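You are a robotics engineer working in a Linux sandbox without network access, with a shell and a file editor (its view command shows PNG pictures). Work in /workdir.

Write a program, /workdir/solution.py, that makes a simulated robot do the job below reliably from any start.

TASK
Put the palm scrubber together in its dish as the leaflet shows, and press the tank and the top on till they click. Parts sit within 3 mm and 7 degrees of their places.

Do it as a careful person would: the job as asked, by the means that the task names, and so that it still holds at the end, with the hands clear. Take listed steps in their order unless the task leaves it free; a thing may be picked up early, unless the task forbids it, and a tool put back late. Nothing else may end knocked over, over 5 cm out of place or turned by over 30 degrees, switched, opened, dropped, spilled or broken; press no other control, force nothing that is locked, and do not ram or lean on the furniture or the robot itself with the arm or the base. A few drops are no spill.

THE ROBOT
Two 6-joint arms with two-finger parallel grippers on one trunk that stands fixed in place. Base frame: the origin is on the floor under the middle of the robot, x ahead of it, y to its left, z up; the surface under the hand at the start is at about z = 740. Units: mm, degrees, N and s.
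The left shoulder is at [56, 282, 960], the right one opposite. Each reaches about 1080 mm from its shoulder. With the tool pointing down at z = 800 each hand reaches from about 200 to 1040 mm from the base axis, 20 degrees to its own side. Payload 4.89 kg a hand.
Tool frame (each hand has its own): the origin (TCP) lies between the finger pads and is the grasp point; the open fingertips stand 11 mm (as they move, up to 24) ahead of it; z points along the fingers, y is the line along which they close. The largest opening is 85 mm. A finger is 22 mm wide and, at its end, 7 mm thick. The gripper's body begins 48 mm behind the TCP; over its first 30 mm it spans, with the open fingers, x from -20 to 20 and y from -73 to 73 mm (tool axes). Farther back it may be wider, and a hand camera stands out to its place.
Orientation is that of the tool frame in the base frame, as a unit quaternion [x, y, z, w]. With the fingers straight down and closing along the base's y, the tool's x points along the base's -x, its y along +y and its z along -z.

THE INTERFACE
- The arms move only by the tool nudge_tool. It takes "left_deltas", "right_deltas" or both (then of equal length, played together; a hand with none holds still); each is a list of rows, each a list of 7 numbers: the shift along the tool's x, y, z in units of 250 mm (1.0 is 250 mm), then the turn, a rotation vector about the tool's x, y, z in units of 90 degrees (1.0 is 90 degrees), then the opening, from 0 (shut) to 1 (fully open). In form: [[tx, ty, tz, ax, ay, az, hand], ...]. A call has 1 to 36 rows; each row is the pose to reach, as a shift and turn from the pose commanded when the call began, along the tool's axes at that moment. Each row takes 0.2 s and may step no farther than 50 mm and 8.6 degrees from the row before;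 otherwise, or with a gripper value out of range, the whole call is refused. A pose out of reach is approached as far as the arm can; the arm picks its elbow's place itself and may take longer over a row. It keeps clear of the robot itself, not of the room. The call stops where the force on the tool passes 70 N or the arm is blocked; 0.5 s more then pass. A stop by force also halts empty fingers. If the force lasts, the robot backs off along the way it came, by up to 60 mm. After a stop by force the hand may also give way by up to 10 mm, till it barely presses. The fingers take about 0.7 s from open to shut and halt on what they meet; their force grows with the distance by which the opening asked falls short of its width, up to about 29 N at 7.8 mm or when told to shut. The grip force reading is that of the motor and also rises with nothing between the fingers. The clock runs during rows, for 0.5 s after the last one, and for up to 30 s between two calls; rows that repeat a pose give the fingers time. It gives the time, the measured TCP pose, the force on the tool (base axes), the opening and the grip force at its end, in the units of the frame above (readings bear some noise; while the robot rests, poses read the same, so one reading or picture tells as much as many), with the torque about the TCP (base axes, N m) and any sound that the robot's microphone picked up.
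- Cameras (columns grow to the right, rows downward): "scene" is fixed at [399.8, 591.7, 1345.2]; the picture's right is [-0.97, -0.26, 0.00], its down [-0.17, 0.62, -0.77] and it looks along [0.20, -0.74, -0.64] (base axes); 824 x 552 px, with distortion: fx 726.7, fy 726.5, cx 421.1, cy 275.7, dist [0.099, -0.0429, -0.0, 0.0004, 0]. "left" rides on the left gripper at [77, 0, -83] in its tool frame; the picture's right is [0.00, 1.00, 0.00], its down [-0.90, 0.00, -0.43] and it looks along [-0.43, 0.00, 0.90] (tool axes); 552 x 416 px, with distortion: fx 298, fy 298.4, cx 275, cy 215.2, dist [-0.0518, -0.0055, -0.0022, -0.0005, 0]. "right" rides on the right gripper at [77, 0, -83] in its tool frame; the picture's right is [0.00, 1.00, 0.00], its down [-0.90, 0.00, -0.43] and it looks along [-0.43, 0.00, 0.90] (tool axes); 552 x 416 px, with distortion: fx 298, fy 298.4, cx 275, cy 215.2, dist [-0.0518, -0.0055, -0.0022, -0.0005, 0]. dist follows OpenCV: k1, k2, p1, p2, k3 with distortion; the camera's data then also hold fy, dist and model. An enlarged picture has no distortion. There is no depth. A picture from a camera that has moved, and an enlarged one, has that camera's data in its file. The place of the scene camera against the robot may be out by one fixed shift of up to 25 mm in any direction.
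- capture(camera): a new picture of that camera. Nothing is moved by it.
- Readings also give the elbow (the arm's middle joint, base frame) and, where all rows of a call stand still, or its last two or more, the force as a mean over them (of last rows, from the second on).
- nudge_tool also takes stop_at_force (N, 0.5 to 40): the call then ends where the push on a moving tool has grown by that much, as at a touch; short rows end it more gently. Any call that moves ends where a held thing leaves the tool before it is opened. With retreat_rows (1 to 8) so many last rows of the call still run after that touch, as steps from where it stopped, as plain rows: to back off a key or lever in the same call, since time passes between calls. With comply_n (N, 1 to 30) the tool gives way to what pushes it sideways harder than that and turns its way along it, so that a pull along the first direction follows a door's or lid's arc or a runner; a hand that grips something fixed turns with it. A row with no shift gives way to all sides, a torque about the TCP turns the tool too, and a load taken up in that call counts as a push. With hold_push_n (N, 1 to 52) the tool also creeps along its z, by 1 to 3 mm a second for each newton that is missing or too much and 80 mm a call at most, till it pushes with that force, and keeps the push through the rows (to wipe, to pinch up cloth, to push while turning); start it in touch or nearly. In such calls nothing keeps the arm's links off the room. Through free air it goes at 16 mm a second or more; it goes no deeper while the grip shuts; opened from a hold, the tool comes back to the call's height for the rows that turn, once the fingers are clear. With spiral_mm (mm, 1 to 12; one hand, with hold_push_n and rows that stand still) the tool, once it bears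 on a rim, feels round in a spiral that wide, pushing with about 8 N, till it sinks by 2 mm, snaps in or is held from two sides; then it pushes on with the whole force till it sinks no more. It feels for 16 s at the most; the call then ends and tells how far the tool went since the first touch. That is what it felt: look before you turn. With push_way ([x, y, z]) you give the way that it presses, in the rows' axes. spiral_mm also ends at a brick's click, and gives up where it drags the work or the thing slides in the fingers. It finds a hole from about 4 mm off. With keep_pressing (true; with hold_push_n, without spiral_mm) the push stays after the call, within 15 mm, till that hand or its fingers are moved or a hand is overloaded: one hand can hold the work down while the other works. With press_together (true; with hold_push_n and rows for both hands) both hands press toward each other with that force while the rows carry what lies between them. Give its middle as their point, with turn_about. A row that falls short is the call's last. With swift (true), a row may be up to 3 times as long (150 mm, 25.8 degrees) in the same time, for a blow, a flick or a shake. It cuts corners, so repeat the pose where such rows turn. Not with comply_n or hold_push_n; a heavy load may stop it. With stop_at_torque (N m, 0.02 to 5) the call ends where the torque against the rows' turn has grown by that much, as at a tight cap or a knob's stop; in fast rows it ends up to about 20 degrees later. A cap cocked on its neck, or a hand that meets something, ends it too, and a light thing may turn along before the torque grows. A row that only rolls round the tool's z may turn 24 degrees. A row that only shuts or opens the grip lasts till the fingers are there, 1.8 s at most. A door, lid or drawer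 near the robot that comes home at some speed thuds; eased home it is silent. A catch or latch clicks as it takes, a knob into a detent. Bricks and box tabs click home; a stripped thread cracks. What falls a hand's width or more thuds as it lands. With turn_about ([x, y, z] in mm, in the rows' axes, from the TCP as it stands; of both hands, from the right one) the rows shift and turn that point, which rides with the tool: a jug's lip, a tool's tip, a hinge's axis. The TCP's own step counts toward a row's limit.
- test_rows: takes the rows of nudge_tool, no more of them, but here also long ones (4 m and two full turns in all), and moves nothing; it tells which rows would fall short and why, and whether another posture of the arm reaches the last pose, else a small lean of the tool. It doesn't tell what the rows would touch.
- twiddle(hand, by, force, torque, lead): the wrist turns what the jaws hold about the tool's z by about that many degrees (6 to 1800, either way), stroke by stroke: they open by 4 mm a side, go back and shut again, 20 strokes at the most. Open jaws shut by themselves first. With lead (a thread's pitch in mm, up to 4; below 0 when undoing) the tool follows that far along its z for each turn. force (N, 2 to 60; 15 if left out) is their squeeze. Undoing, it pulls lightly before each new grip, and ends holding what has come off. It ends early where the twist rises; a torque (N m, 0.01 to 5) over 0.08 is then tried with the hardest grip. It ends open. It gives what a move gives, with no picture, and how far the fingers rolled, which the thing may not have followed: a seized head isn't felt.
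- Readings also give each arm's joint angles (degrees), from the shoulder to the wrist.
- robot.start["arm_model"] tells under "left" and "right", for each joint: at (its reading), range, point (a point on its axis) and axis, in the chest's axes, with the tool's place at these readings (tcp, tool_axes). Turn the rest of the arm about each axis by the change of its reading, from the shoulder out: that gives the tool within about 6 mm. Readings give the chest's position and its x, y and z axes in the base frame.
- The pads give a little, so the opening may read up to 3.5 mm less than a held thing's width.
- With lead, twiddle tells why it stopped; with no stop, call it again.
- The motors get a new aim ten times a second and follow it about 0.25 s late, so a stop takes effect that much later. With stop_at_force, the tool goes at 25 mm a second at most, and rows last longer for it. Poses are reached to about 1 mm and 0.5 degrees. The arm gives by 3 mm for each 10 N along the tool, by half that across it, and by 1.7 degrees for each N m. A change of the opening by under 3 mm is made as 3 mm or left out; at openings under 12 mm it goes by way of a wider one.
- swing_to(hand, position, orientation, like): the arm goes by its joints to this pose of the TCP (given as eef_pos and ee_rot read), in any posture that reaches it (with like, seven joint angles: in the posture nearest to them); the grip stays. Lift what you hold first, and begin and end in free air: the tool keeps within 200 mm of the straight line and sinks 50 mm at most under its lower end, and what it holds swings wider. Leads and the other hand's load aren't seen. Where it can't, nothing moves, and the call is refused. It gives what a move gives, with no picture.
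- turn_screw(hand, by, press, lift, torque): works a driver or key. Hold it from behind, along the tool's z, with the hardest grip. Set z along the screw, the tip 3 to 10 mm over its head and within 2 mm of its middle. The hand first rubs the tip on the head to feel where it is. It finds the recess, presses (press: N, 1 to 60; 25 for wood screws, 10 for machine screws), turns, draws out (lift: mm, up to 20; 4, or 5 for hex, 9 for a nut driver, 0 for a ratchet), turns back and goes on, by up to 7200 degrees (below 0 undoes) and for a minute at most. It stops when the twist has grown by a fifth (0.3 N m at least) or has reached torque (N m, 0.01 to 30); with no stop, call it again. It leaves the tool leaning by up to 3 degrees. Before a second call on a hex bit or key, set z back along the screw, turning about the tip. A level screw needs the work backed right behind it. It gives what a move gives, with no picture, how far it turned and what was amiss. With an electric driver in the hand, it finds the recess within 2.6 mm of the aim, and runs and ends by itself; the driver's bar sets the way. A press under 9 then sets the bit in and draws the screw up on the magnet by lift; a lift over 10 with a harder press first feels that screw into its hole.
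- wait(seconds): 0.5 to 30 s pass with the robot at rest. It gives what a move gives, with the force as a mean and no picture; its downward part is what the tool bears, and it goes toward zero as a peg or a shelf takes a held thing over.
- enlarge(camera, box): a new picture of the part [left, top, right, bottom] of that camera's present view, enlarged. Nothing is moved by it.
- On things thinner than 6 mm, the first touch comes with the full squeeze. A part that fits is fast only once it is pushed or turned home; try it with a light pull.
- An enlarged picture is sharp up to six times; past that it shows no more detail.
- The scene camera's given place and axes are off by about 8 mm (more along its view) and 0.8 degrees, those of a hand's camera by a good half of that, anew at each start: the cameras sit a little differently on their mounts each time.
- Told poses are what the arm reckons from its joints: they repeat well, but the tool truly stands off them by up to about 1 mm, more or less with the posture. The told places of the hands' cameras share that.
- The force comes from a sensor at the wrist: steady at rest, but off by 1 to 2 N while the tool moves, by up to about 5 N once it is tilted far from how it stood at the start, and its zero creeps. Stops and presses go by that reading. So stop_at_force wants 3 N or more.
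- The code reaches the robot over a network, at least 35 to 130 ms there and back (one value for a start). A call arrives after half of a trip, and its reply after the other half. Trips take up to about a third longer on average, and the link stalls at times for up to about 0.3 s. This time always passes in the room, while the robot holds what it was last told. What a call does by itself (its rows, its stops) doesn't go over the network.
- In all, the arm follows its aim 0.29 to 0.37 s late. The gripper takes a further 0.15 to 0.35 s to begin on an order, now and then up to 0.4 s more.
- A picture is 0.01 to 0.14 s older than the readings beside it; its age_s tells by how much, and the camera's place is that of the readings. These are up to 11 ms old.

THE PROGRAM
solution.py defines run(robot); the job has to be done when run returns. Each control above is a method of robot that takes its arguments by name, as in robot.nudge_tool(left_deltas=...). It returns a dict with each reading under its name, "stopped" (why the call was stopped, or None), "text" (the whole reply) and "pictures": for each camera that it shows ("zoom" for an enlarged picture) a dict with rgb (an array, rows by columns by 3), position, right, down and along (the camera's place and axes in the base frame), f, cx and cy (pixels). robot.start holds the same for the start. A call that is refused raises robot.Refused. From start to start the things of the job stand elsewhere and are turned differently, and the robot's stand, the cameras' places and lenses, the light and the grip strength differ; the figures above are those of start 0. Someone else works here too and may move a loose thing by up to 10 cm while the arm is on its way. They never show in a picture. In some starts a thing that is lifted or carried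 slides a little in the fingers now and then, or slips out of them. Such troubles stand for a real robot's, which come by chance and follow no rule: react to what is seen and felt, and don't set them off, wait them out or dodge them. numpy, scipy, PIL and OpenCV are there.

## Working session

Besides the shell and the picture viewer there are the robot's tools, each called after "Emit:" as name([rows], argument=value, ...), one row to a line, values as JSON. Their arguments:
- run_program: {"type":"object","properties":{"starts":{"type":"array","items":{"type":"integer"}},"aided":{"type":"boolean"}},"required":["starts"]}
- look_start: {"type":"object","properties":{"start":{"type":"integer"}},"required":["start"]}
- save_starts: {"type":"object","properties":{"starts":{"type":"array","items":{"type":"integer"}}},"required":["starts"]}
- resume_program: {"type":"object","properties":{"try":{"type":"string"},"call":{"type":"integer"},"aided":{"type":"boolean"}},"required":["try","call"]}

Start 0 reads:
t: 0.0
left_eef_pos: [688.0, 267.9, 1048.9]
left_ee_rot: [-0.001, 1.0, 0.0, 0.001]
left_force: [0.0, 0.0, 0.0]
left_torque: [0.0, 0.0, 0.0]
left_grip_width: 85.3
left_grip_force: 0.2
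left_joint angles: [1.7, 20.1, 0.0, 80.0, 100.2, 90.0, 1.8]
left_elbow: [205.9, 408.9, 1359.1]
right_eef_pos: [574.6, -308.0, 1084.4]
right_ee_rot: [0.0, 1.0, 0.0, 0.0]
right_force: [0.0, 0.0, 0.0]
right_torque: [0.0, 0.0, 0.0]
right_grip_width: 85.3
right_grip_force: 0.1
right_joint angles: [-2.5, 2.9, 0.0, 95.6, 98.5, 90.0, -2.5]
right_elbow: [81.9, -414.0, 1384.0]
chest position: [-0.0, 0.1, 959.9]
chest axes: [[1.0, 0.0004, 0.0], [-0.0004, 1.0, 0.0], [0.0, 0.0, 1.0]]
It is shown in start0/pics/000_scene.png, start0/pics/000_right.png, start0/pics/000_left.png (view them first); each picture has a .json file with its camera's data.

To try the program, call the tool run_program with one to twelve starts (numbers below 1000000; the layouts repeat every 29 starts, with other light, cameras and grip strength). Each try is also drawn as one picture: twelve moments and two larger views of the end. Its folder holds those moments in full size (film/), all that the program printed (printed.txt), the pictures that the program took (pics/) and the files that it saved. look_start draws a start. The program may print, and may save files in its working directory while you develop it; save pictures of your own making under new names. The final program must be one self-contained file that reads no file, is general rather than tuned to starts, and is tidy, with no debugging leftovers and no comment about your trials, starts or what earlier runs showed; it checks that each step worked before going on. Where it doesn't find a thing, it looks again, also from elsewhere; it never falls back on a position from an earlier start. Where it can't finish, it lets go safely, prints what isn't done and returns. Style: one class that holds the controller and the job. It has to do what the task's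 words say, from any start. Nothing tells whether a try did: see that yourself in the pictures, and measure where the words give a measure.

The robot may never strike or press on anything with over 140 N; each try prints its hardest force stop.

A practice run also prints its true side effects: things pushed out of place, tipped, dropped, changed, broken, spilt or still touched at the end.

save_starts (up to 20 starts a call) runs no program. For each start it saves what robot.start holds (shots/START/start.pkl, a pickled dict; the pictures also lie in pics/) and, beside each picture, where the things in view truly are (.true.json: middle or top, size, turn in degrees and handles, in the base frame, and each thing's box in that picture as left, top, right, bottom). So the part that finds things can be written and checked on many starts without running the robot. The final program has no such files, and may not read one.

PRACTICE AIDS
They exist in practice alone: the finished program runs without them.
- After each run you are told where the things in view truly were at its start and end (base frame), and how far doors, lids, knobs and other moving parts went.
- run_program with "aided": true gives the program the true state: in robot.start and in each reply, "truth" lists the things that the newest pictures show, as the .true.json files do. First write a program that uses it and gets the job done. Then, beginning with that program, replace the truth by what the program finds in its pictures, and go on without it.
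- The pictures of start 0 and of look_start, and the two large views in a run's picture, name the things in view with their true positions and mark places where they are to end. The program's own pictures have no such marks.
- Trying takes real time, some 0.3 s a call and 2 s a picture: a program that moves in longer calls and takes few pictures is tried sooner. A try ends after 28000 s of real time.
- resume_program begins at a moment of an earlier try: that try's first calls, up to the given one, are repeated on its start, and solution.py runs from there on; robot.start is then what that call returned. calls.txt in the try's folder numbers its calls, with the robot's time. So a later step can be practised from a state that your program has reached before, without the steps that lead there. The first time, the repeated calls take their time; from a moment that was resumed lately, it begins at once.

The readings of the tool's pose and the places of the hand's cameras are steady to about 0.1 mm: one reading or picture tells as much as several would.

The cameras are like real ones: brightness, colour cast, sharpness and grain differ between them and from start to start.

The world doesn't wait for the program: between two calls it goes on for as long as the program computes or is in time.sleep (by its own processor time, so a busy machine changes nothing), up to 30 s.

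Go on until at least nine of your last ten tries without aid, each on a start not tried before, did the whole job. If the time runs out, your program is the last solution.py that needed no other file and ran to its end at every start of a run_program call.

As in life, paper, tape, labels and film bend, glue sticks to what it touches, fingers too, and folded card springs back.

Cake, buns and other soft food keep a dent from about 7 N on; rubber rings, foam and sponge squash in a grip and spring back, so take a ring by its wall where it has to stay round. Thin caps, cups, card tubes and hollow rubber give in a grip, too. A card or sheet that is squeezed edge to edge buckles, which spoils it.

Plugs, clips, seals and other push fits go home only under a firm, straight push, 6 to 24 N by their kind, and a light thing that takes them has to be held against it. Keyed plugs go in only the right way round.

```bash
cd /workdir; ls -laR . | head -50; cat start0/pics/*.json; nproc; python3 -c "import cv2, scipy, numpy; print(cv2.__version__, scipy.__version__, numpy.__version__)"
```

```text
.:
total 16
drwxr-xr-x  4 agent agent 4096 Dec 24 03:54 .
drwxr-xr-x 22 root  root  4096 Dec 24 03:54 ..
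drwxr-xr-x  2 agent agent 4096 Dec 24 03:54 pics
drwxr-xr-x  3 agent agent 4096 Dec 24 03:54 start0

./pics:
total 8
drwxr-xr-x 2 agent agent 4096 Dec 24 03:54 .
drwxr-xr-x 4 agent agent 4096 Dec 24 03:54 ..

./start0:
total 12
drwxr-xr-x 3 agent agent 4096 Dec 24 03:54 .
drwxr-xr-x 4 agent agent 4096 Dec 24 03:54 ..
drwxr-xr-x 2 agent agent 4096 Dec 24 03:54 pics

./start0/pics:
total 1292
drwxr-xr-x 2 agent agent   4096 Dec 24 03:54 .
drwxr-xr-x 3 agent agent   4096 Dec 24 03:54 ..
-rw-r--r-- 1 agent agent    275 Jan  1  1970 000_left.json
-rw-r--r-- 1 agent agent 293662 Jan  1  1970 000_left.png
-rw-r--r-- 1 agent agent    277 Jan  1  1970 000_right.json
-rw-r--r-- 1 agent agent 316387 Jan  1  1970 000_right.png
-rw-r--r-- 1 agent agent    271 Jan  1  1970 000_scene.json
-rw-r--r-- 1 agent agent 684906 Jan  1  1970 000_scene.png
{"position": [611.0, 267.3, 1132.6], "right": [-0.0015, 1.0, -0.0003], "down": [0.9011, 0.0015, 0.4337], "along": [0.4337, 0.0005, -0.9011], "f": 298.0, "cx": 275.0, "cy": 215.2, "fy": 298.4, "dist": [-0.0518, -0.0055, -0.0022, -0.0005, 0], "model": "radial", "age_s": 0.041}{"position": [496.6, -308.4, 1166.8], "right": [-0.0004, 1.0, -0.0009], "down": [0.9021, 0.0007, 0.4317], "along": [0.4317, -0.0007, -0.9021], "f": 298.0, "cx": 275.0, "cy": 215.2, "fy": 298.4, "dist": [-0.0518, -0.0055, -0.0022, -0.0005, 0], "model": "radial", "age_s": 0.021}{"position": [399.8, 591.7, 1345.2], "right": [-0.966, -0.2586, 0.0], "down": [-0.1652, 0.6171, -0.7694], "along": [0.1989, -0.7432, -0.6388], "f": 726.7, "cx": 421.1, "cy": 275.7, "fy": 726.5, "dist": [0.099, -0.0429, -0.0, 0.0004, 0], "model": "radial", "age_s": 0.037}2
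4.12.0 1.16.1 2.3.5
```

View /workdir/start0/pics/000_scene.png

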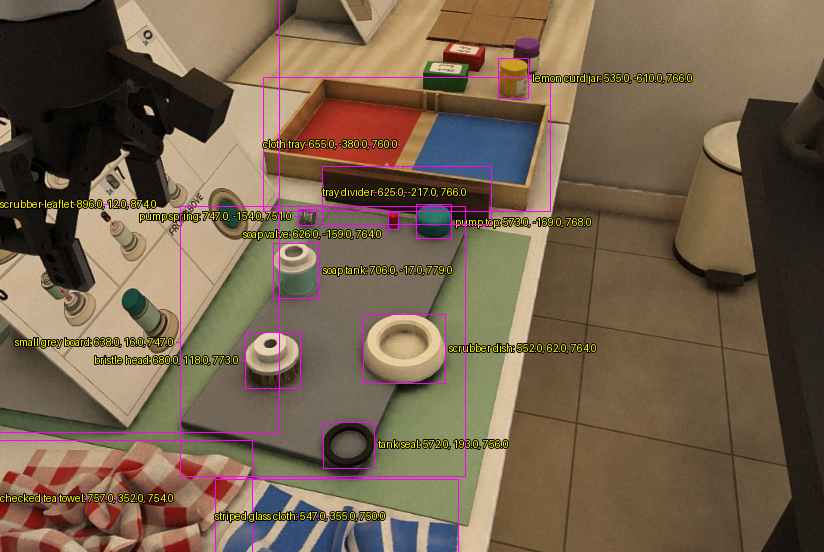

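View /workdir/start0/pics/000_right.png

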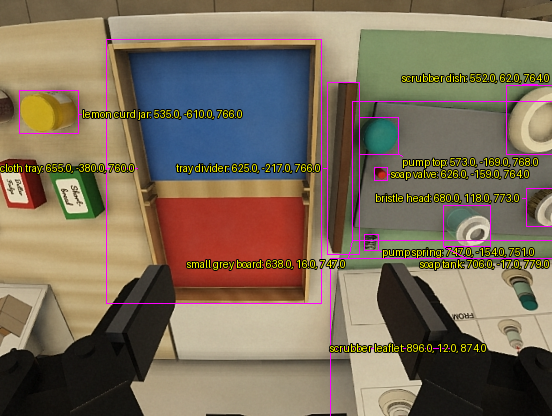

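View /workdir/start0/pics/000_left.png

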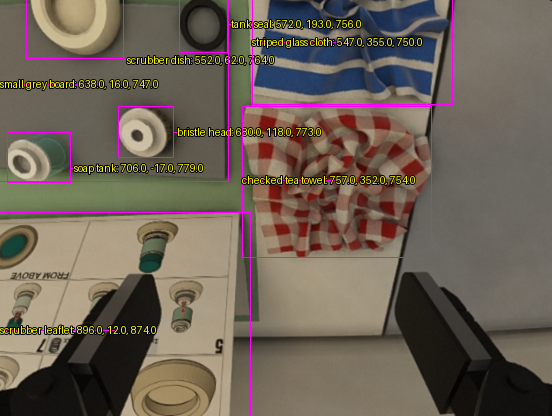

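Emit:
save_starts(starts=[0,1,2,3,4,5,6,7,8,9,10,11,12,13,14,15,16,17,18,19])

```text
shots/0: start.pkl, pics/000_scene.true.json, pics/000_right.true.json, pics/000_left.true.json
shots/1: start.pkl, pics/000_scene.true.json, pics/000_right.true.json, pics/000_left.true.json
shots/2: start.pkl, pics/000_scene.true.json, pics/000_right.true.json, pics/000_left.true.json
shots/3: start.pkl, pics/000_scene.true.json, pics/000_right.true.json, pics/000_left.true.json
shots/4: start.pkl, pics/000_scene.true.json, pics/000_right.true.json, pics/000_left.true.json
shots/5: start.pkl, pics/000_scene.true.json, pics/000_right.true.json, pics/000_left.true.json
shots/6: start.pkl, pics/000_scene.true.json, pics/000_right.true.json, pics/000_left.true.json
shots/7: start.pkl, pics/000_scene.true.json, pics/000_right.true.json, pics/000_left.true.json
shots/8: start.pkl, pics/000_scene.true.json, pics/000_right.true.json, pics/000_left.true.json
shots/9: start.pkl, pics/000_scene.true.json, pics/000_right.true.json, pics/000_left.true.json
shots/10: start.pkl, pics/000_scene.true.json, pics/000_right.true.json, pics/000_left.true.json
shots/11: start.pkl, pics/000_scene.true.json, pics/000_right.true.json, pics/000_left.true.json
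shots/12: start.pkl, pics/000_scene.true.json, pics/000_right.true.json, pics/000_left.true.json
shots/13: start.pkl, pics/000_scene.true.json, pics/000_right.true.json, pics/000_left.true.json
shots/14: start.pkl, pics/000_scene.true.json, pics/000_right.true.json, pics/000_left.true.json
shots/15: start.pkl, pics/000_scene.true.json, pics/000_right.true.json, pics/000_left.true.json
shots/16: start.pkl, pics/000_scene.true.json, pics/000_right.true.json, pics/000_left.true.json
shots/17: start.pkl, pics/000_scene.true.json, pics/000_right.true.json, pics/000_left.true.json
shots/18: start.pkl, pics/000_scene.true.json, pics/000_right.true.json, pics/000_left.true.json
shots/19: start.pkl, pics/000_scene.true.json, pics/000_right.true.json, pics/000_left.true.json
```

Emit:
look_start(start=1)

```text
t: 0.0
left_eef_pos: [619.3, 347.8, 1005.0]
left_ee_rot: [0.0, 1.0, 0.0, 0.0]
left_force: [0.0, 0.0, 0.0]
left_torque: [0.0, 0.0, 0.0]
left_grip_width: 85.0
left_grip_force: 0.0
left_joint angles: [-6.4, 10.6, 0.0, 98.9, 109.5, 90.0, -6.4]
left_elbow: [138.2, 422.2, 1377.9]
right_eef_pos: [524.8, -196.5, 1090.3]
right_ee_rot: [-0.001, 1.0, 0.001, 0.0]
right_force: [0.0, 0.0, 0.0]
right_torque: [0.0, 0.0, 0.0]
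right_grip_width: 85.0
right_grip_force: 0.0
right_joint angles: [10.6, 1.3, 0.0, 96.4, 97.7, 89.9, 10.5]
right_elbow: [68.0, -411.2, 1384.9]
chest position: [-0.1, -0.2, 959.7]
chest axes: [[1.0, 0.0, 0.0], [0.0, 1.0, 0.0], [0.0, 0.0, 1.0]]
pictures: runs/002_start1/pics/000_scene.png, runs/002_start1/pics/000_right.png, runs/002_start1/pics/000_left.png
```

```bash
cd /workdir; ls shots/0 shots/0/pics; cat shots/0/pics/000_scene.true.json; echo; python3 -c "
import pickle
d=pickle.load(open('shots/0/start.pkl','rb'))
for k,v in d.items():
    if k=='pictures':
        for c,p in v.items(): print(c,{a:(b if a!='rgb' else b.shape) for a,b in p.items()})
    else: print(k,v)
"
```

```text
shots/0:
pics
start.pkl

shots/0/pics:
000_left.json
000_left.png
000_left.true.json
000_right.json
000_right.png
000_right.true.json
000_scene.json
000_scene.png
000_scene.true.json
{"time_s": 0.0, "things": [{"name": "scrubber dish", "centre": [552.0, 62.0, 764.0], "size": [90.0, 90.0, 22.0], "yaw": 79.0, "tilt": 0, "foot_top_z": [753.0, 775.0], "box": [363, 314, 445, 383]}, {"name": "bristle head", "centre": [680.0, 118.0, 773.0], "size": [54.0, 54.0, 40.0], "yaw": -94.0, "tilt": 0, "foot_top_z": [753.0, 793.0], "box": [245, 332, 300, 388]}, {"name": "soap valve", "centre": [626.0, -159.0, 764.0], "size": [12.0, 12.0, 21.0], "yaw": 89.0, "tilt": 0, "foot_top_z": [753.0, 774.0], "box": [388, 212, 398, 229]}, {"name": "tank seal", "centre": [572.0, 193.0, 756.0], "size": [49.0, 49.0, 6.0], "yaw": 57.0, "tilt": 0, "foot_top_z": [753.0, 759.0], "box": [323, 422, 374, 468]}, {"name": "pump spring", "centre": [747.0, -154.0, 751.0], "size": [20.0, 20.0, 20.0], "yaw": -88.0, "tilt": 90, "foot_top_z": [739.0, 763.0], "box": [298, 209, 316, 225]}, {"name": "soap tank", "centre": [706.0, -17.0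, 779.0], "size": [50.0, 50.0, 52.0], "yaw": 177.0, "tilt": 0, "foot_top_z": [753.0, 805.0], "box": [273, 243, 319, 298]}, {"name": "pump top", "centre": [573.0, -169.0, 768.0], "size": [46.0, 46.0, 30.0], "yaw": -7.0, "tilt": 0, "foot_top_z": [753.0, 783.0], "box": [416, 204, 451, 238]}, {"name": "checked tea towel", "centre": [757.0, 352.0, 754.0], "corners": [[695.0, 463.0, 738.0], [654.0, 235.0, 748.0], [867.0, 258.0, 741.0], [819.0, 458.0, 747.0]], "top_z": 785.0, "own_corners": [[804.0, 388.0, 748.0], [701.0, 464.0, 726.0], [654.0, 235.0, 748.0], [867.0, 258.0, 741.0]], "lies_open": 0.37, "box": [-6, 440, 252, 561]}, {"name": "tray divider", "centre": [625.0, -217.0, 766.0], "size": [236.0, 14.0, 52.0], "yaw": 0.0, "tilt": 0, "foot_top_z": [740.0, 792.0], "box": [322, 166, 491, 224]}, {"name": "striped glass cloth", "centre": [547.0, 355.0, 750.0], "corners": [[490.0, 482.0, 741.0], [454.0, 241.0, 741.0], [641.0, 242.0, 743.0], [651.0, 456.0, 745.0]], "top_z": 782.0, "own_corners": [[651.0, 456.0, 745.0], [490.0, 482.0, 741.0], [454.0, 241.0, 741.0], [641.0, 242.0, 743.0]], "lies_open": 0.55, "box": [215, 479, 458, 556]}, {"name": "cloth tray", "centre": [655.0, -380.0, 760.0], "size": [250.0, 390.0, 40.0], "yaw": -90.0, "tilt": 0, "foot_top_z": [740.0, 780.0], "box": [263, 77, 550, 211]}, {"name": "scrubber leaflet", "centre": [896.0, 12.0, 874.0], "size": [420.0, 193.0, 265.0], "yaw": -88.0, "tilt": 0, "foot_top_z": [741.0, 1007.0], "box": [-6, -4, 279, 432]}, {"name": "small grey board", "centre": [638.0, 16.0, 747.0], "size": [390.0, 190.0, 12.0], "yaw": -94.0, "tilt": 0, "foot_top_z": [741.0, 753.0], "box": [180, 206, 465, 476]}, {"name": "lemon curd jar", "centre": [535.0, -610.0, 766.0], "size": [48.0, 48.0, 52.0], "yaw": -90.0, "tilt": 0, "foot_top_z": [740.0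, 792.0], "box": [498, 58, 528, 98]}]}
stopped None
text t: 0.0
left_eef_pos: [688.0, 267.9, 1048.9]
left_ee_rot: [-0.001, 1.0, 0.0, 0.001]
left_force: [0.0, 0.0, 0.0]
left_torque: [0.0, 0.0, 0.0]
left_grip_width: 85.3
left_grip_force: 0.2
left_joint angles: [1.7, 20.1, 0.0, 80.0, 100.2, 90.0, 1.8]
left_elbow: [205.9, 408.9, 1359.1]
right_eef_pos: [574.6, -308.0, 1084.4]
right_ee_rot: [0.0, 1.0, 0.0, 0.0]
right_force: [0.0, 0.0, 0.0]
right_torque: [0.0, 0.0, 0.0]
right_grip_width: 85.3
right_grip_force: 0.1
right_joint angles: [-2.5, 2.9, 0.0, 95.6, 98.5, 90.0, -2.5]
right_elbow: [81.9, -414.0, 1384.0]
chest position: [-0.0, 0.1, 959.9]
chest axes: [[1.0, 0.0004, 0.0], [-0.0004, 1.0, 0.0], [0.0, 0.0, 1.0]]
t 0.0
left_eef_pos [688.0, 267.9, 1048.9]
left_ee_rot [-0.001, 1.0, 0.0, 0.001]
left_force [0.0, 0.0, 0.0]
left_torque [0.0, 0.0, 0.0]
left_grip_width 85.3
left_grip_force 0.2
left_joint angles [1.7, 20.1, 0.0, 80.0, 100.2, 90.0, 1.8]
left_elbow [205.9, 408.9, 1359.1]
right_eef_pos [574.6, -308.0, 1084.4]
right_ee_rot [0.0, 1.0, 0.0, 0.0]
right_force [0.0, 0.0, 0.0]
right_torque [0.0, 0.0, 0.0]
right_grip_width 85.3
right_grip_force 0.1
right_joint angles [-2.5, 2.9, 0.0, 95.6, 98.5, 90.0, -2.5]
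right_elbow [81.9, -414.0, 1384.0]
chest position [-0.0, 0.1, 959.9]
chest axes [[1.0, 0.0004, 0.0], [-0.0004, 1.0, 0.0], [0.0, 0.0, 1.0]]
scene {'position': array([ 399.8,  591.7, 1345.2]), 'right': array([-0.966 , -0.2586,  0.    ]), 'down': array([-0.1652,  0.6171, -0.7694]), 'along': array([ 0.1989, -0.7432, -0.6388]), 'f': 726.7, 'cx': 421.1, 'cy': 275.7, 'fy': 726.5, 'dist': array([ 0.099 , -0.0429, -0.    ,  0.0004,  0.    ]), 'model': 'radial', 'age_s': 0.037, 'rgb': (552, 824, 3)}
right {'position': array([ 496.6, -308.4, 1166.8]), 'right': array([-4.e-04,  1.e+00, -9.e-04]), 'down': array([9.021e-01, 7.000e-04, 4.317e-01]), 'along': array([ 4.317e-01, -7.000e-04, -9.021e-01]), 'f': 298.0, 'cx': 275.0, 'cy': 215.2, 'fy': 298.4, 'dist': array([-0.0518, -0.0055, -0.0022, -0.0005,  0.    ]), 'model': 'radial', 'age_s': 0.021, 'rgb': (416, 552, 3)}
left {'position': array([ 611. ,  267.3, 1132.6]), 'right': array([-1.5e-03,  1.0e+00, -3.0e-04]), 'down': array([0.9011, 0.0015, 0.4337]), 'along': array([ 4.337e-01,  5.000e-04, -9.011e-01]), 'f': 298.0, 'cx': 275.0, 'cy': 215.2, 'fy': 298.4, 'dist': array([-0.0518, -0.0055, -0.0022, -0.0005,  0.    ]), 'model': 'radial', 'age_s': 0.041, 'rgb': (416, 552, 3)}
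arm_model {'left': {'at': [1.69, 20.08, 0.0, 79.99, 100.16, 90.03, 1.76], 'range': [[-170.0, 170.0], [-95.0, 112.0], [0.0, 0.0], [2.0, 164.0], [-66.0, 273.0], [-170.0, 170.0], [-175.0, 175.0]], 'point': [[60.0, 420.0, 0.0], [55.9, 282.1, 0.0], [55.9, 282.1, 0.0], [205.7, 408.7, 399.2], [591.5, 397.3, 330.6], [587.7, 270.4, 330.6], [687.8, 267.5, 230.8]], 'axis': [[0.0, 0.0, -1.0], [0.0295, 0.9996, 0.0], [0.0, 0.0, 0.0], [0.0295, 0.9996, 0.0], [-0.0295, -0.9996, 0.0], [0.9996, -0.0295, 0.0017], [-0.0017, -0.0005, 1.0]], 'slides': [False, False, False, False, False, False, False], 'tcp': [688.1, 267.5, 88.7], 'tool_axes': [[-1.0, -0.0012, -0.0017], [-0.0012, 1.0, 0.0005], [0.0017, 0.0005, -1.0]]}, 'right': {'at': [-2.49, 2.89, 0.0, 95.6, 98.47, 89.99, -2.5], 'range': [[-170.0, 170.0], [-95.0, 112.0], [0.0, 0.0], [2.0, 164.0], [-66.0, 273.0], [-170.0, 170.0], [-175.0, 175.0]], 'point': [[60.0, -420.0, 0.0], [66.0, -282.1, 0.0], [66.0, -282.1, 0.0], [81.7, -413.9, 424.5], [469.1, -430.8, 366.5], [474.6, -303.9, 366.5], [574.5, -308.3, 266.5]], 'axis': [[0.0, 0.0, 1.0], [0.0435, 0.9991, 0.0], [0.0, 0.0, 0.0], [0.0435, 0.9991, 0.0], [-0.0435, -0.9991, 0.0], [-0.9991, 0.0435, 0.0004], [-0.0004, 0.0001, -1.0]], 'slides': [False, False, False, False, False, False, False], 'tcp': [574.4, -308.2, 124.4], 'tool_axes': [[-1.0, -0.0002, 0.0004], [-0.0002, 1.0, 0.0001], [-0.0004, 0.0001, -1.0]]}}
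```

View /workdir/runs/002_start1/pics/000_scene.png

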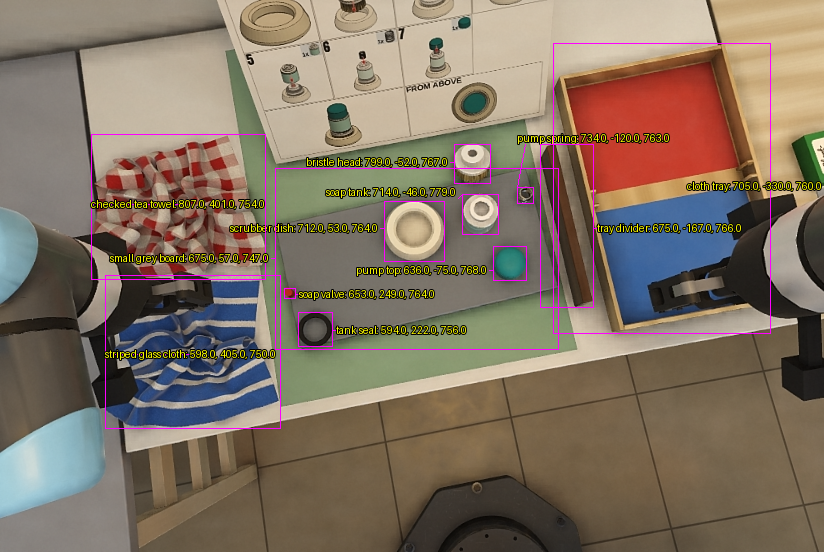

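Emit:
save_starts(starts=[20,21,22,23,24,25,26,27,28])

```text
shots/20: start.pkl, pics/000_scene.true.json, pics/000_right.true.json, pics/000_left.true.json
shots/21: start.pkl, pics/000_scene.true.json, pics/000_right.true.json, pics/000_left.true.json
shots/22: start.pkl, pics/000_scene.true.json, pics/000_right.true.json, pics/000_left.true.json
shots/23: start.pkl, pics/000_scene.true.json, pics/000_right.true.json, pics/000_left.true.json
shots/24: start.pkl, pics/000_scene.true.json, pics/000_right.true.json, pics/000_left.true.json
shots/25: start.pkl, pics/000_scene.true.json, pics/000_right.true.json, pics/000_left.true.json
shots/26: start.pkl, pics/000_scene.true.json, pics/000_right.true.json, pics/000_left.true.json
shots/27: start.pkl, pics/000_scene.true.json, pics/000_right.true.json, pics/000_left.true.json
shots/28: start.pkl, pics/000_scene.true.json, pics/000_right.true.json, pics/000_left.true.json
```

```bash
cd /workdir; cat > tab.py <<'E'
import json,glob,pickle,numpy as np
names=['scrubber dish','bristle head','tank seal','soap valve','soap tank','pump spring','pump top','small grey board','scrubber leaflet']
allnames={}
for s in range(29):
    T={}
    for f in glob.glob(f'shots/{s}/pics/*.true.json'):
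        for t in json.load(open(f))['things']: T[t['name']]=t
    d=pickle.load(open(f'shots/{s}/start.pkl','rb'))
    print('==',s,'cam',d['pictures']['scene']['position'], 'L',d['left_eef_pos'],'R',d['right_eef_pos'])
    print('   ',' | '.join(f"{n.split()[-1]} {[int(x) for x in T[n]['centre']]}{' t'+str(T[n]['tilt']) if T[n]['tilt'] else ''}{' y%d'%T[n]['yaw'] if n in names[-2:] else ''}" if n in T else n+' --' for n in names))
    for n in T: allnames.setdefault(n,set()).add(tuple(T[n].get('size',[])))
for n in allnames: print(n,allnames[n])
E
python3 tab.py
```

```text
== 0 cam [ 399.8  591.7 1345.2] L [688.0, 267.9, 1048.9] R [574.6, -308.0, 1084.4]
    dish [552, 62, 764] | head [680, 118, 773] | seal [572, 193, 756] | valve [626, -159, 764] | tank [706, -17, 779] | spring [747, -154, 751] t90 | top [573, -169, 768] | board [638, 16, 747] y-94 | leaflet [896, 12, 874] y-88
== 1 cam [ 489.3   83.8 1677.9] L [619.3, 347.8, 1005.0] R [524.8, -196.5, 1090.3]
    dish [712, 53, 764] | head [799, -52, 767] t16 | seal [594, 222, 756] | valve [653, 249, 764] | tank [714, -46, 779] | spring [734, -120, 763] | top [636, -75, 768] | board [675, 57, 747] y-87 | scrubber leaflet --
== 2 cam [ 290.8  305.5 1647.8] L [631.4, 479.8, 1098.2] R [540.3, -148.5, 1040.8]
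    dish [639, 74, 764] | head [654, 173, 773] | seal [601, 268, 756] | valve [653, 244, 764] | tank [696, -41, 779] | spring [544, 212, 751] t90 | top [618, -25, 768] | board [657, 114, 747] y-95 | scrubber leaflet --
== 3 cam [ 397.7  234.9 1711.5] L [635.4, 488.9, 1022.7] R [549.2, -111.3, 1081.3]
    dish [773, 114, 764] | head [641, 144, 773] | seal [622, 250, 756] | valve [614, 303, 764] | tank [765, 256, 779] | spring [684, 222, 763] | top [759, -59, 768] | board [707, 121, 747] y-87 | scrubber leaflet --
== 4 cam [ 421.4   66.1 1688. ] L [602.5, 296.8, 1011.2] R [542.3, -140.2, 1091.3]
    dish [580, 184, 764] | head [727, 159, 773] | seal [543, 43, 755] t28 | valve [650, 89, 764] | tank [655, -95, 779] | spring [731, -140, 751] t90 | top [660, 13, 768] | board [638, 14, 747] y-99 | scrubber leaflet --
== 5 cam [  73.3  705.7 1336.4] L [646.0, 475.2, 1102.9] R [622.9, -182.6, 1041.0]
    dish [514, 99, 764] | head [633, 228, 773] | seal [489, 207, 755] t28 | valve [610, 157, 764] | tank [656, -17, 779] | spring [679, 104, 763] | top [510, -42, 768] | board [590, 107, 747] y-88 | leaflet [841, 88, 874] y-88
== 6 cam [ 336.5   -6.7 1660.6] L [678.6, 255.8, 1041.5] R [593.3, -239.2, 995.2]
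    dish [493, 18, 763] t15 | head [643, 173, 773] | seal [560, 180, 756] | valve [472, -160, 747] t90 | tank [673, -136, 779] | spring [689, -38, 763] | top [600, 7, 768] | board [595, 20, 747] y-90 | leaflet [829, 2, 874] y-89
== 7 cam [ 269.3 -666.1 1326. ] L [539.6, 150.4, 1045.1] R [629.7, -380.0, 1045.7]
    dish [607, -82, 764] | head [711, 91, 768] t19 | seal [593, -228, 756] | valve [633, 51, 764] | tank [718, -70, 775] t23 | spring [673, -162, 763] | top [679, -253, 768] | board [607, -82, 747] y-87 | scrubber leaflet --
== 8 cam [ 288.3 -642.2 1308.6] L [545.3, 130.7, 1036.1] R [599.2, -322.0, 1048.2]
    dish [643, -44, 764] | head [737, 71, 773] | seal [626, 101, 756] | valve [766, 136, 764] | tank [799, -43, 774] t20 | spring [762, -209, 763] | top [796, -143, 764] t23 | board [685, -35, 747] y-89 | scrubber leaflet --
== 9 cam [ 332.1   46.5 1677.1] L [534.7, 290.2, 1065.1] R [537.1, -160.6, 1029.3]
    dish [626, 73, 764] | head [646, 211, 773] | seal [548, 254, 756] | valve [498, 150, 764] | tank [506, -102, 779] | spring [496, -8, 763] | top [686, -100, 763] t20 | board [584, 72, 747] y-93 | leaflet [858, 46, 874] y-86
== 10 cam [ 176.4  630.3 1321.4] L [701.0, 384.4, 996.0] R [600.1, -286.4, 1041.0]
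    dish [647, 7, 764] | head [693, 120, 773] | seal [557, 155, 756] | valve [724, 186, 764] | tank [704, -120, 779] | spring [521, 65, 751] t90 | top [598, -115, 768] | board [647, 7, 747] y-90 | leaflet [881, 14, 874] y-95
== 11 cam [ 282.4  -19.6 1671.6] L [556.8, 203.6, 1085.5] R [506.9, -240.0, 1096.8]
    dish [666, -144, 764] | head [643, 126, 773] | seal [563, 125, 756] | valve [486, 69, 747] t90 | tank [705, -33, 774] t21 | spring [509, -48, 763] | top [493, -131, 768] | board [591, -36, 747] y-93 | scrubber leaflet --
== 12 cam [ 198.6 -717.7 1614.8] L [649.3, 267.5, 997.5] R [541.6, -143.7, 1093.9]
    dish [595, 69, 764] | head [803, 221, 767] t16 | seal [792, 16, 754] t24 | valve [743, 29, 764] | tank [635, -100, 779] | spring [712, 173, 763] | top [728, -97, 768] | board [689, 73, 747] y-88 | leaflet [955, 36, 874] y-89
== 13 cam [ 397.2  501.3 1409.1] L [546.2, 127.2, 1059.8] R [569.5, -268.4, 1103.6]
    dish [541, -33, 764] | head [698, -21, 769] t20 | seal [498, 139, 756] | valve [575, 114, 764] | tank [653, -122, 779] | spring [656, -185, 763] | top [557, -190, 768] | board [586, -29, 747] y-88 | leaflet [866, -51, 874] y-93
== 14 cam [ 284.3  578.  1327.8] L [679.8, 307.6, 1001.9] R [618.5, -269.2, 1064.8]
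    dish [731, 77, 764] | head [752, 199, 773] | seal [599, 142, 756] t30 | valve [618, 68, 764] | tank [730, -35, 779] | spring [638, -92, 763] | top [716, -115, 768] | board [695, 70, 747] y-90 | leaflet [946, 48, 874] y-96
== 15 cam [ 422.9  297.3 1677.8] L [692.7, 389.8, 1042.6] R [527.0, -189.3, 1095.4]
    dish [642, 25, 764] | head [763, 223, 768] t17 | seal [549, 216, 756] t30 | valve [556, -121, 764] | tank [758, 64, 774] t21 | spring [521, 84, 751] t90 | top [535, 26, 764] t22 | board [645, 70, 747] y-90 | scrubber leaflet --
== 16 cam [ 398.8  604.3 1334.7] L [584.6, 205.3, 1080.9] R [558.8, -233.4, 1037.7]
    dish [570, 51, 764] | head [726, 65, 773] | seal [657, 177, 756] | valve [560, 180, 764] | tank [783, -21, 766] t90 | spring [554, -128, 763] | top [613, -168, 768] | board [645, 20, 747] y-90 | scrubber leaflet --
== 17 cam [ 368.5  585.7 1402.5] L [524.5, 197.8, 1084.0] R [679.7, -233.0, 1001.7]
    dish [689, 123, 764] | head [654, 278, 773] | seal [554, 281, 755] t28 | valve [564, -61, 764] | tank [735, -9, 779] | spring [670, -90, 751] t90 | top [619, -19, 768] | board [653, 120, 747] y-90 | leaflet [913, 83, 874] y-86
== 18 cam [ 272.2  778.8 1618.2] L [531.5, 177.7, 1101.1] R [531.8, -287.0, 1021.1]
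    dish [590, 26, 764] | head [705, 113, 773] | seal [639, 173, 756] | valve [588, 115, 764] | tank [775, -151, 767] t88 | spring [683, -150, 763] | top [602, -111, 768] | board [664, 11, 747] y-94 | scrubber leaflet --
== 19 cam [ 138.5  170.5 1527.2] L [555.4, 76.8, 1017.1] R [578.9, -446.1, 1014.8]
    dish [593, -91, 764] | head [705, 51, 768] t17 | seal [509, 9, 756] | valve [688, -221, 764] | tank [597, -239, 779] | spring [571, 68, 763] | top [518, -240, 768] | board [593, -91, 747] y-88 | leaflet [847, -84, 874] y-88
== 20 cam [ 244.3   11.  1655.5] L [600.1, 243.7, 1038.5] R [528.2, -328.9, 1096.6]
    dish [595, -80, 764] | head [670, 57, 773] | seal [560, 80, 756] | valve [482, 0, 747] t90 | tank [667, -256, 779] | spring [490, 103, 751] | top [535, -256, 768] | board [595, -80, 747] y-90 | scrubber leaflet --
== 21 cam [ 442.7 -134.7 1673.9] L [532.7, 172.9, 1062.6] R [560.1, -259.8, 1038.8]
    dish [741, 19, 764] | head [864, 138, 768] t18 | seal [699, 154, 756] | valve [638, 31, 752] | tank [819, -138, 779] | spring [646, -128, 763] | top [831, -52, 768] | board [741, 19, 747] y-93 | scrubber leaflet --
== 22 cam [ 538.7  531.7 1295.2] L [549.6, 107.0, 1041.2] R [698.2, -344.9, 1005.8]
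    dish [670, -22, 764] | head [790, 25, 773] | seal [685, 80, 756] | valve [662, -102, 764] | tank [812, -197, 779] | spring [838, -103, 763] | top [689, -261, 768] | board [754, -80, 747] y-90 | leaflet [1009, -75, 874] y-87
== 23 cam [ 281.9 -891.7 1562.2] L [651.5, 211.8, 1043.7] R [517.3, -333.3, 1074.8]
    dish [648, 106, 764] | head [768, 138, 773] | seal [596, -1, 754] t26 | valve [658, -165, 764] | tank [835, -119, 766] t90 | spring [714, -123, 763] | top [720, -202, 768] | board [696, -27, 747] y-89 | leaflet [960, -26, 874] y-92
== 24 cam [ 569.1  505.4 1335.2] L [550.1, 105.9, 1103.6] R [634.4, -493.5, 1032.2]
    dish [691, -111, 764] | head [794, 60, 773] | seal [700, 89, 756] | valve [809, -108, 764] | tank [845, -42, 779] | spring [779, -257, 763] | top [640, -212, 764] t22 | small grey board -- | scrubber leaflet --
== 25 cam [  26.2 -546.4 1308. ] L [627.6, 262.2, 1020.6] R [624.5, -312.7, 1093.9]
    dish [595, -94, 764] | head [707, 60, 768] t17 | seal [592, 62, 756] | valve [697, -52, 752] | tank [591, -191, 779] | spring [498, 74, 763] | top [484, -129, 763] t20 | board [595, -94, 747] y-89 | leaflet [841, -121, 874] y-90
== 26 cam [ 216.9 -378.4 1534.4] L [608.7, 209.7, 1062.1] R [567.5, -253.1, 1087.8]
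    dish [499, -6, 764] | head [657, -108, 773] | seal [635, 82, 756] | valve [656, -28, 764] | tank [665, -206, 779] | spring [505, 93, 763] | top [512, -190, 768] | board [581, -40, 747] y-93 | leaflet [829, -47, 874] y-89
== 27 cam [ 167.8 -808.6 1589.9] L [588.2, 184.7, 1039.8] R [569.8, -265.1, 1090.8]
    dish [619, -37, 764] | head [657, 131, 773] | seal [721, -52, 756] | valve [763, 151, 764] | tank [774, -196, 779] | spring [671, -133, 763] | top [638, -204, 768] | board [706, -31, 747] y-92 | scrubber leaflet --
== 28 cam [ 362.8   31.6 1678.1] L [581.3, 427.2, 1036.7] R [646.5, -173.8, 1050.8]
    dish [513, 124, 764] | head [634, 156, 773] | seal [594, 245, 756] | valve [687, 279, 764] | tank [667, 31, 779] | spring [630, -42, 763] | top [508, -71, 765] t27 | board [595, 120, 747] y-90 | leaflet [845, 97, 874] y-83
scrubber dish {(90.0, 90.0, 22.0)}
bristle head {(54.0, 54.0, 40.0)}
soap valve {(12.0, 12.0, 21.0)}
tank seal {(49.0, 49.0, 6.0)}
pump spring {(20.0, 20.0, 20.0)}
soap tank {(50.0, 50.0, 52.0)}
pump top {(46.0, 46.0, 30.0)}
checked tea towel {()}
tray divider {(236.0, 14.0, 52.0)}
striped glass cloth {()}
cloth tray {(250.0, 390.0, 40.0)}
scrubber leaflet {(420.0, 193.0, 265.0)}
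small grey board {(390.0, 190.0, 12.0)}
lemon curd jar {(48.0, 48.0, 52.0)}
shortbread box {(75.0, 48.0, 32.0)}
fudge box {(70.0, 45.0, 30.0)}
plum jam jar {(48.0, 48.0, 52.0)}
```

```bash
cd /workdir; cat > mont.py <<'E'
import pickle,numpy as np,cv2
for k,rng in enumerate([range(0,9),range(9,18),range(18,27)]):
    ims=[]
    for s in rng:
        d=pickle.load(open(f'shots/{s}/start.pkl','rb'))
        im=cv2.resize(d['pictures']['scene']['rgb'],(618,414),interpolation=cv2.INTER_AREA)[:,:,::-1].copy()
        cv2.putText(im,str(s),(5,25),0,0.9,(0,255,255),2)
        ims.append(im)
    cv2.imwrite(f'pics/m{k}.png',np.vstack([np.hstack(ims[i:i+3]) for i in (0,3,6)]))
E
python3 mont.py
```

```text
(no output)
```

View /workdir/pics/m0.png

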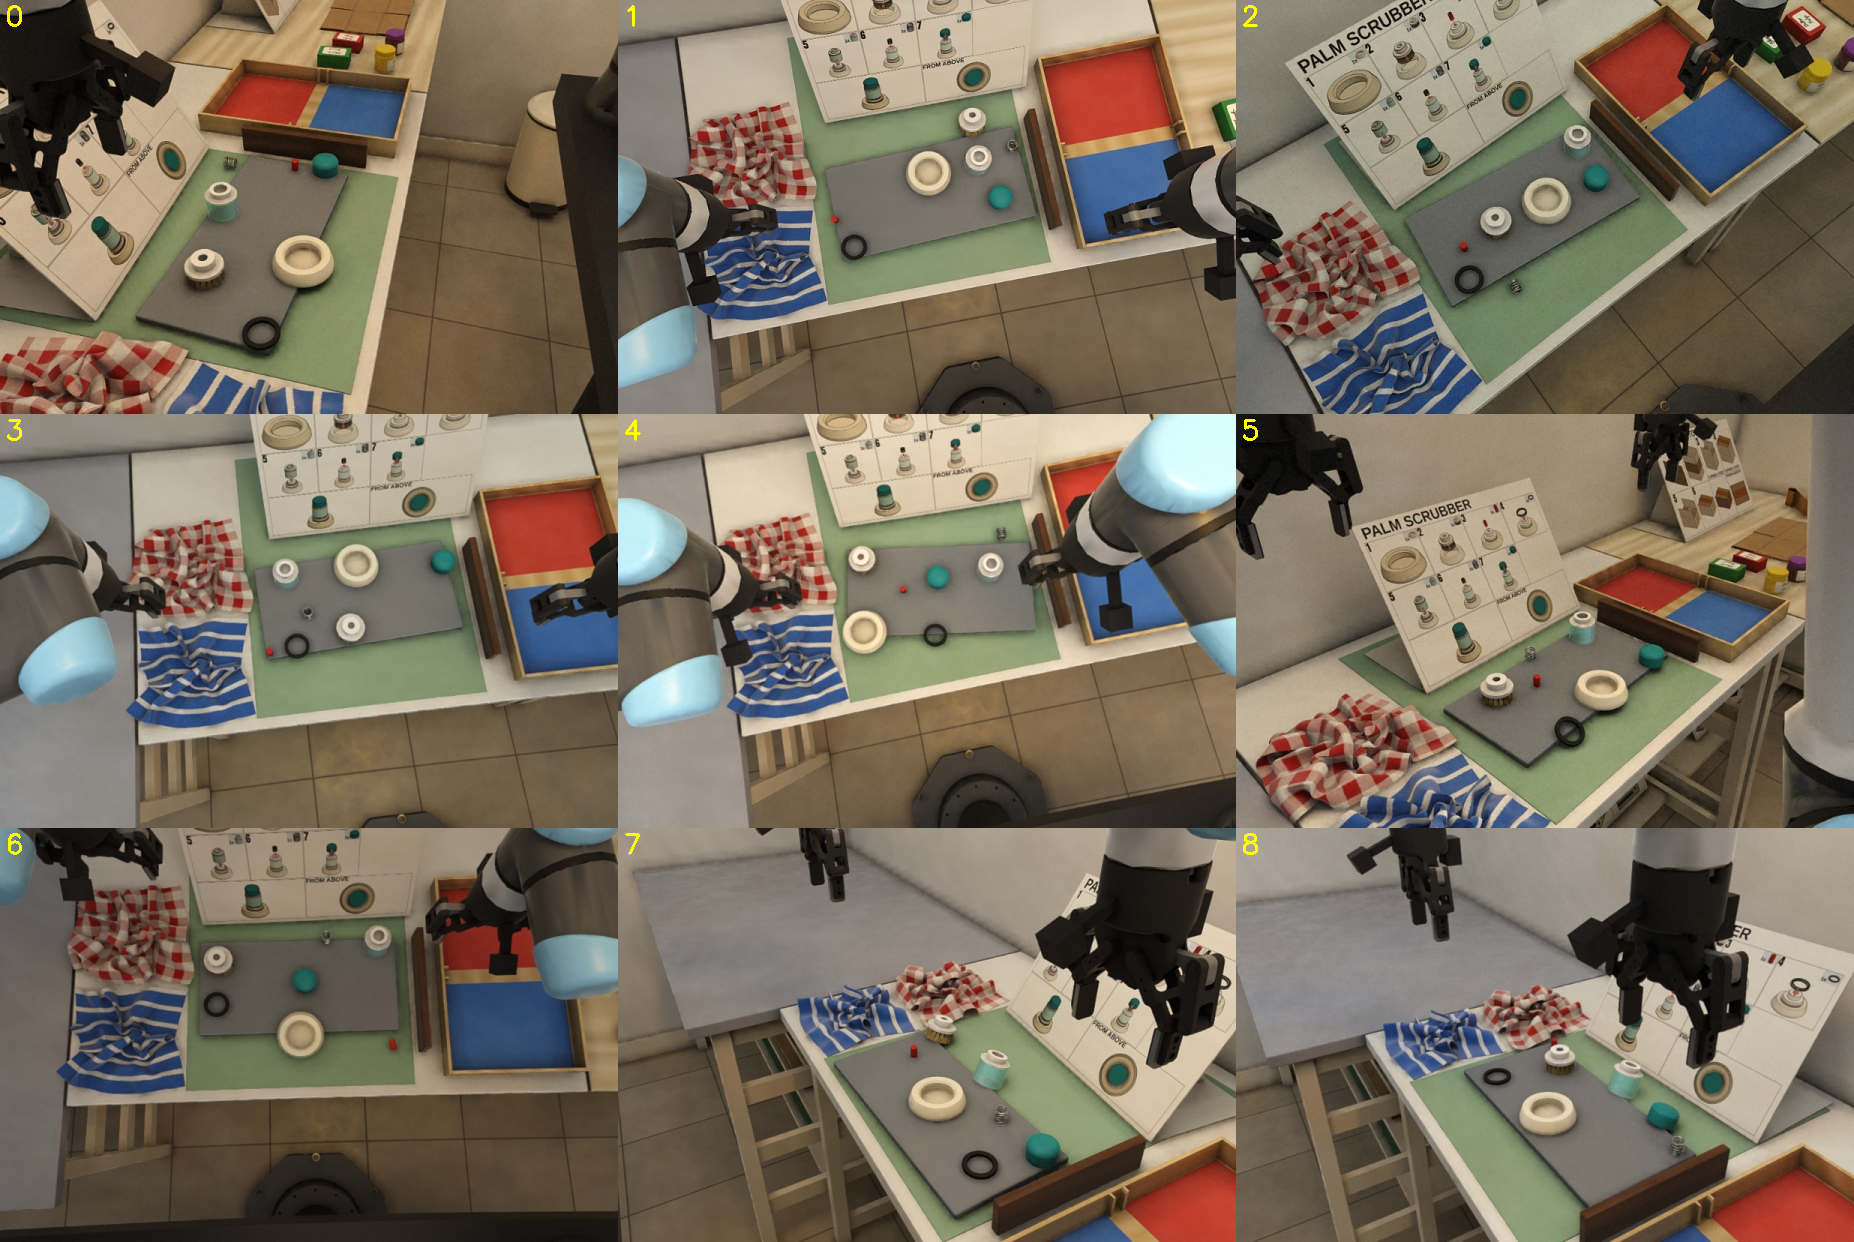

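```bash
cd /workdir; cat > solution.py <<'E'
import numpy as np, cv2
def run(robot):
    def z(box,name):
        r=robot.enlarge(camera='scene',box=box)
        p=r['pictures']['zoom']
        print(name,p['rgb'].shape,{k:v for k,v in p.items() if k!='rgb'}, r['text'])
        cv2.imwrite(name+'.png',p['rgb'][:,:,::-1])
    z([150,80,450,370],'leaf')
    z([160,130,320,250],'l12')
    z([290,100,430,210],'l34')
    z([220,190,400,300],'l567')
    z([270,220,440,340],'lend')
    for t in robot.start['truth']:
        if t['name'] in('scrubber dish','bristle head','tank seal','soap valve','soap tank','pump spring','pump top'):
            print(t)
E
```

```text
(no output)
```

Emit:
run_program(starts=[5], aided=true)

```text
start 5: the program ran to its end; ended at 1 s after 5 calls; force stops 0; side effects: none; picture: runs/004_start5/film.png
truly, at the start (base frame, mm): scrubber dish middle [514.0, 99.0, 764.0], turned 168.0 degrees; bristle head middle [633.0, 228.0, 773.0], turned 53.0 degrees; soap valve middle [610.0, 157.0, 764.0], turned 22.0 degrees; tank seal middle [489.0, 207.0, 755.0], turned -5.0 degrees; pump spring middle [679.0, 104.0, 763.0], turned 162.0 degrees; soap tank middle [656.0, -17.0, 779.0], turned -34.0 degrees; pump top middle [510.0, -42.0, 768.0], turned -15.0 degrees; tray divider middle [575.0, -117.0, 766.0], turned 0.0 degrees; cloth tray middle [605.0, -280.0, 760.0], turned -90.0 degrees; checked tea towel middle [707.0, 451.0, 754.0], its own corners [[754.0, 487.0, 748.0], [651.0, 564.0, 726.0], [605.0, 335.0, 748.0], [817.0, 357.0, 741.0]], 37% lying open; striped glass cloth middle [498.0, 455.0, 750.0], its own corners [[601.0, 556.0, 745.0], [440.0, 582.0, 741.0], [404.0, 341.0, 741.0], [592.0, 341.0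, 743.0]], 55% lying open; scrubber leaflet middle [841.0, 88.0, 874.0], turned -88.0 degrees; small grey board middle [590.0, 107.0, 747.0], turned -88.0 degrees; shortbread box middle [605.0, -510.0, 756.0], turned 3.0 degrees; lemon curd jar middle [485.0, -510.0, 766.0], turned -90.0 degrees
truly, at the end (base frame, mm): scrubber dish middle [514.0, 99.0, 764.0], turned 168.0 degrees; bristle head middle [633.0, 228.0, 773.0], turned 53.0 degrees; soap valve middle [610.0, 157.0, 764.0], turned 22.0 degrees; tank seal middle [489.0, 207.0, 755.0], turned -5.0 degrees; pump spring middle [679.0, 104.0, 763.0], turned 162.0 degrees; soap tank middle [656.0, -17.0, 779.0], turned -34.0 degrees; pump top middle [510.0, -42.0, 768.0], turned -15.0 degrees; tray divider middle [575.0, -117.0, 766.0], turned 0.0 degrees; cloth tray middle [605.0, -280.0, 760.0], turned -90.0 degrees; checked tea towel middle [707.0, 451.0, 754.0], its own corners [[754.0, 487.0, 748.0], [651.0, 564.0, 726.0], [605.0, 335.0, 748.0], [817.0, 357.0, 741.0]], 37% lying open; striped glass cloth middle [498.0, 455.0, 750.0], its own corners [[601.0, 556.0, 745.0], [440.0, 582.0, 741.0], [404.0, 341.0, 741.0], [592.0, 341.0, 743.0]], 55% lying open; scrubber leaflet middle [841.0, 88.0, 874.0], turned -88.0 degrees; small grey board middle [590.0, 107.0, 747.0], turned -88.0 degrees; shortbread box middle [605.0, -510.0, 756.0], turned 3.0 degrees; lemon curd jar middle [485.0, -510.0, 766.0], turned -90.0 degrees
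leaf (549, 824, 3) {'position': array([  73.3,  705.7, 1336.4]), 'right': array([-0.7315, -0.6818,  0.    ]), 'down': array([-0.3343,  0.3587, -0.8715]), 'along': array([ 0.5942, -0.6375, -0.4904]), 'f': 1383.6, 'cx': 639.3, 'cy': 370.1, 'age_s': 0.065} 1.90 times; it has an f, cx and cy of its own
l12 (549, 824, 3) {'position': array([  73.3,  705.7, 1336.4]), 'right': array([-0.7315, -0.6818,  0.    ]), 'down': array([-0.3343,  0.3587, -0.8715]), 'along': array([ 0.5942, -0.6375, -0.4904]), 'f': 3339.3, 'cx': 1236.1, 'cy': 666.0, 'age_s': 0.108} 4.60 times; it has an f, cx and cy of its own
l34 (549, 824, 3) {'position': array([  73.3,  705.7, 1336.4]), 'right': array([-0.7315, -0.6818,  0.    ]), 'down': array([-0.3343,  0.3587, -0.8715]), 'along': array([ 0.5942, -0.6375, -0.4904]), 'f': 3651.9, 'cx': 717.7, 'cy': 878.4, 'age_s': 0.085} 5.03 times; it has an f, cx and cy of its own
l567 (549, 824, 3) {'position': array([  73.3,  705.7, 1336.4]), 'right': array([-0.7315, -0.6818,  0.    ]), 'down': array([-0.3343,  0.3587, -0.8715]), 'along': array([ 0.5942, -0.6375, -0.4904]), 'f': 3353.5, 'cx': 921.3, 'cy': 416.1, 'age_s': 0.119} 4.61 times; it has an f, cx and cy of its own
lend (549, 824, 3) {'position': array([  73.3,  705.7, 1336.4]), 'right': array([-0.7315, -0.6818,  0.    ]), 'down': array([-0.3343,  0.3587, -0.8715]), 'along': array([ 0.5942, -0.6375, -0.4904]), 'f': 3328.2, 'cx': 713.3, 'cy': 254.8, 'age_s': 0.096} 4.58 times; it has an f, cx and cy of its own
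{'name': 'scrubber dish', 'centre': [514.0, 99.0, 764.0], 'size': [90.0, 90.0, 22.0], 'yaw': 168.0, 'tilt': 0, 'foot_top_z': [753.0, 775.0]}
{'name': 'bristle head', 'centre': [633.0, 228.0, 773.0], 'size': [54.0, 54.0, 40.0], 'yaw': 53.0, 'tilt': 0, 'foot_top_z': [753.0, 793.0]}
{'name': 'soap valve', 'centre': [610.0, 157.0, 764.0], 'size': [12.0, 12.0, 21.0], 'yaw': 22.0, 'tilt': 0, 'foot_top_z': [753.0, 774.0]}
{'name': 'tank seal', 'centre': [489.0, 207.0, 755.0], 'size': [49.0, 49.0, 6.0], 'yaw': -5.0, 'tilt': 28, 'foot_top_z': [740.0, 770.0]}
{'name': 'pump spring', 'centre': [679.0, 104.0, 763.0], 'size': [20.0, 20.0, 20.0], 'yaw': 162.0, 'tilt': 0, 'foot_top_z': [753.0, 773.0]}
{'name': 'soap tank', 'centre': [656.0, -17.0, 779.0], 'size': [50.0, 50.0, 52.0], 'yaw': -34.0, 'tilt': 0, 'foot_top_z': [753.0, 805.0]}
{'name': 'pump top', 'centre': [510.0, -42.0, 768.0], 'size': [46.0, 46.0, 30.0], 'yaw': -15.0, 'tilt': 0, 'foot_top_z': [753.0, 783.0]}
```

```bash
cd /workdir; ls runs/004_start5 runs/004_start5/pics; cd runs/004_start5; python3 -c "
import cv2,numpy as np
a=[cv2.imread(n+'.png') for n in ['l12','l34','l567','lend']]
cv2.imwrite('/workdir/pics/leaf.png',np.vstack([np.hstack(a[:2]),np.hstack(a[2:])]))"
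```

```text
runs/004_start5:
calls.txt
film
film.png
l12.png
l34.png
l567.png
leaf.png
lend.png
pics
printed.txt
solution.py

runs/004_start5/pics:
000_left.json
000_left.png
000_right.json
000_right.png
000_scene.json
000_scene.png
001_zoom.json
001_zoom.png
002_zoom.json
002_zoom.png
003_zoom.json
003_zoom.png
004_zoom.json
004_zoom.png
005_zoom.json
005_zoom.png
```

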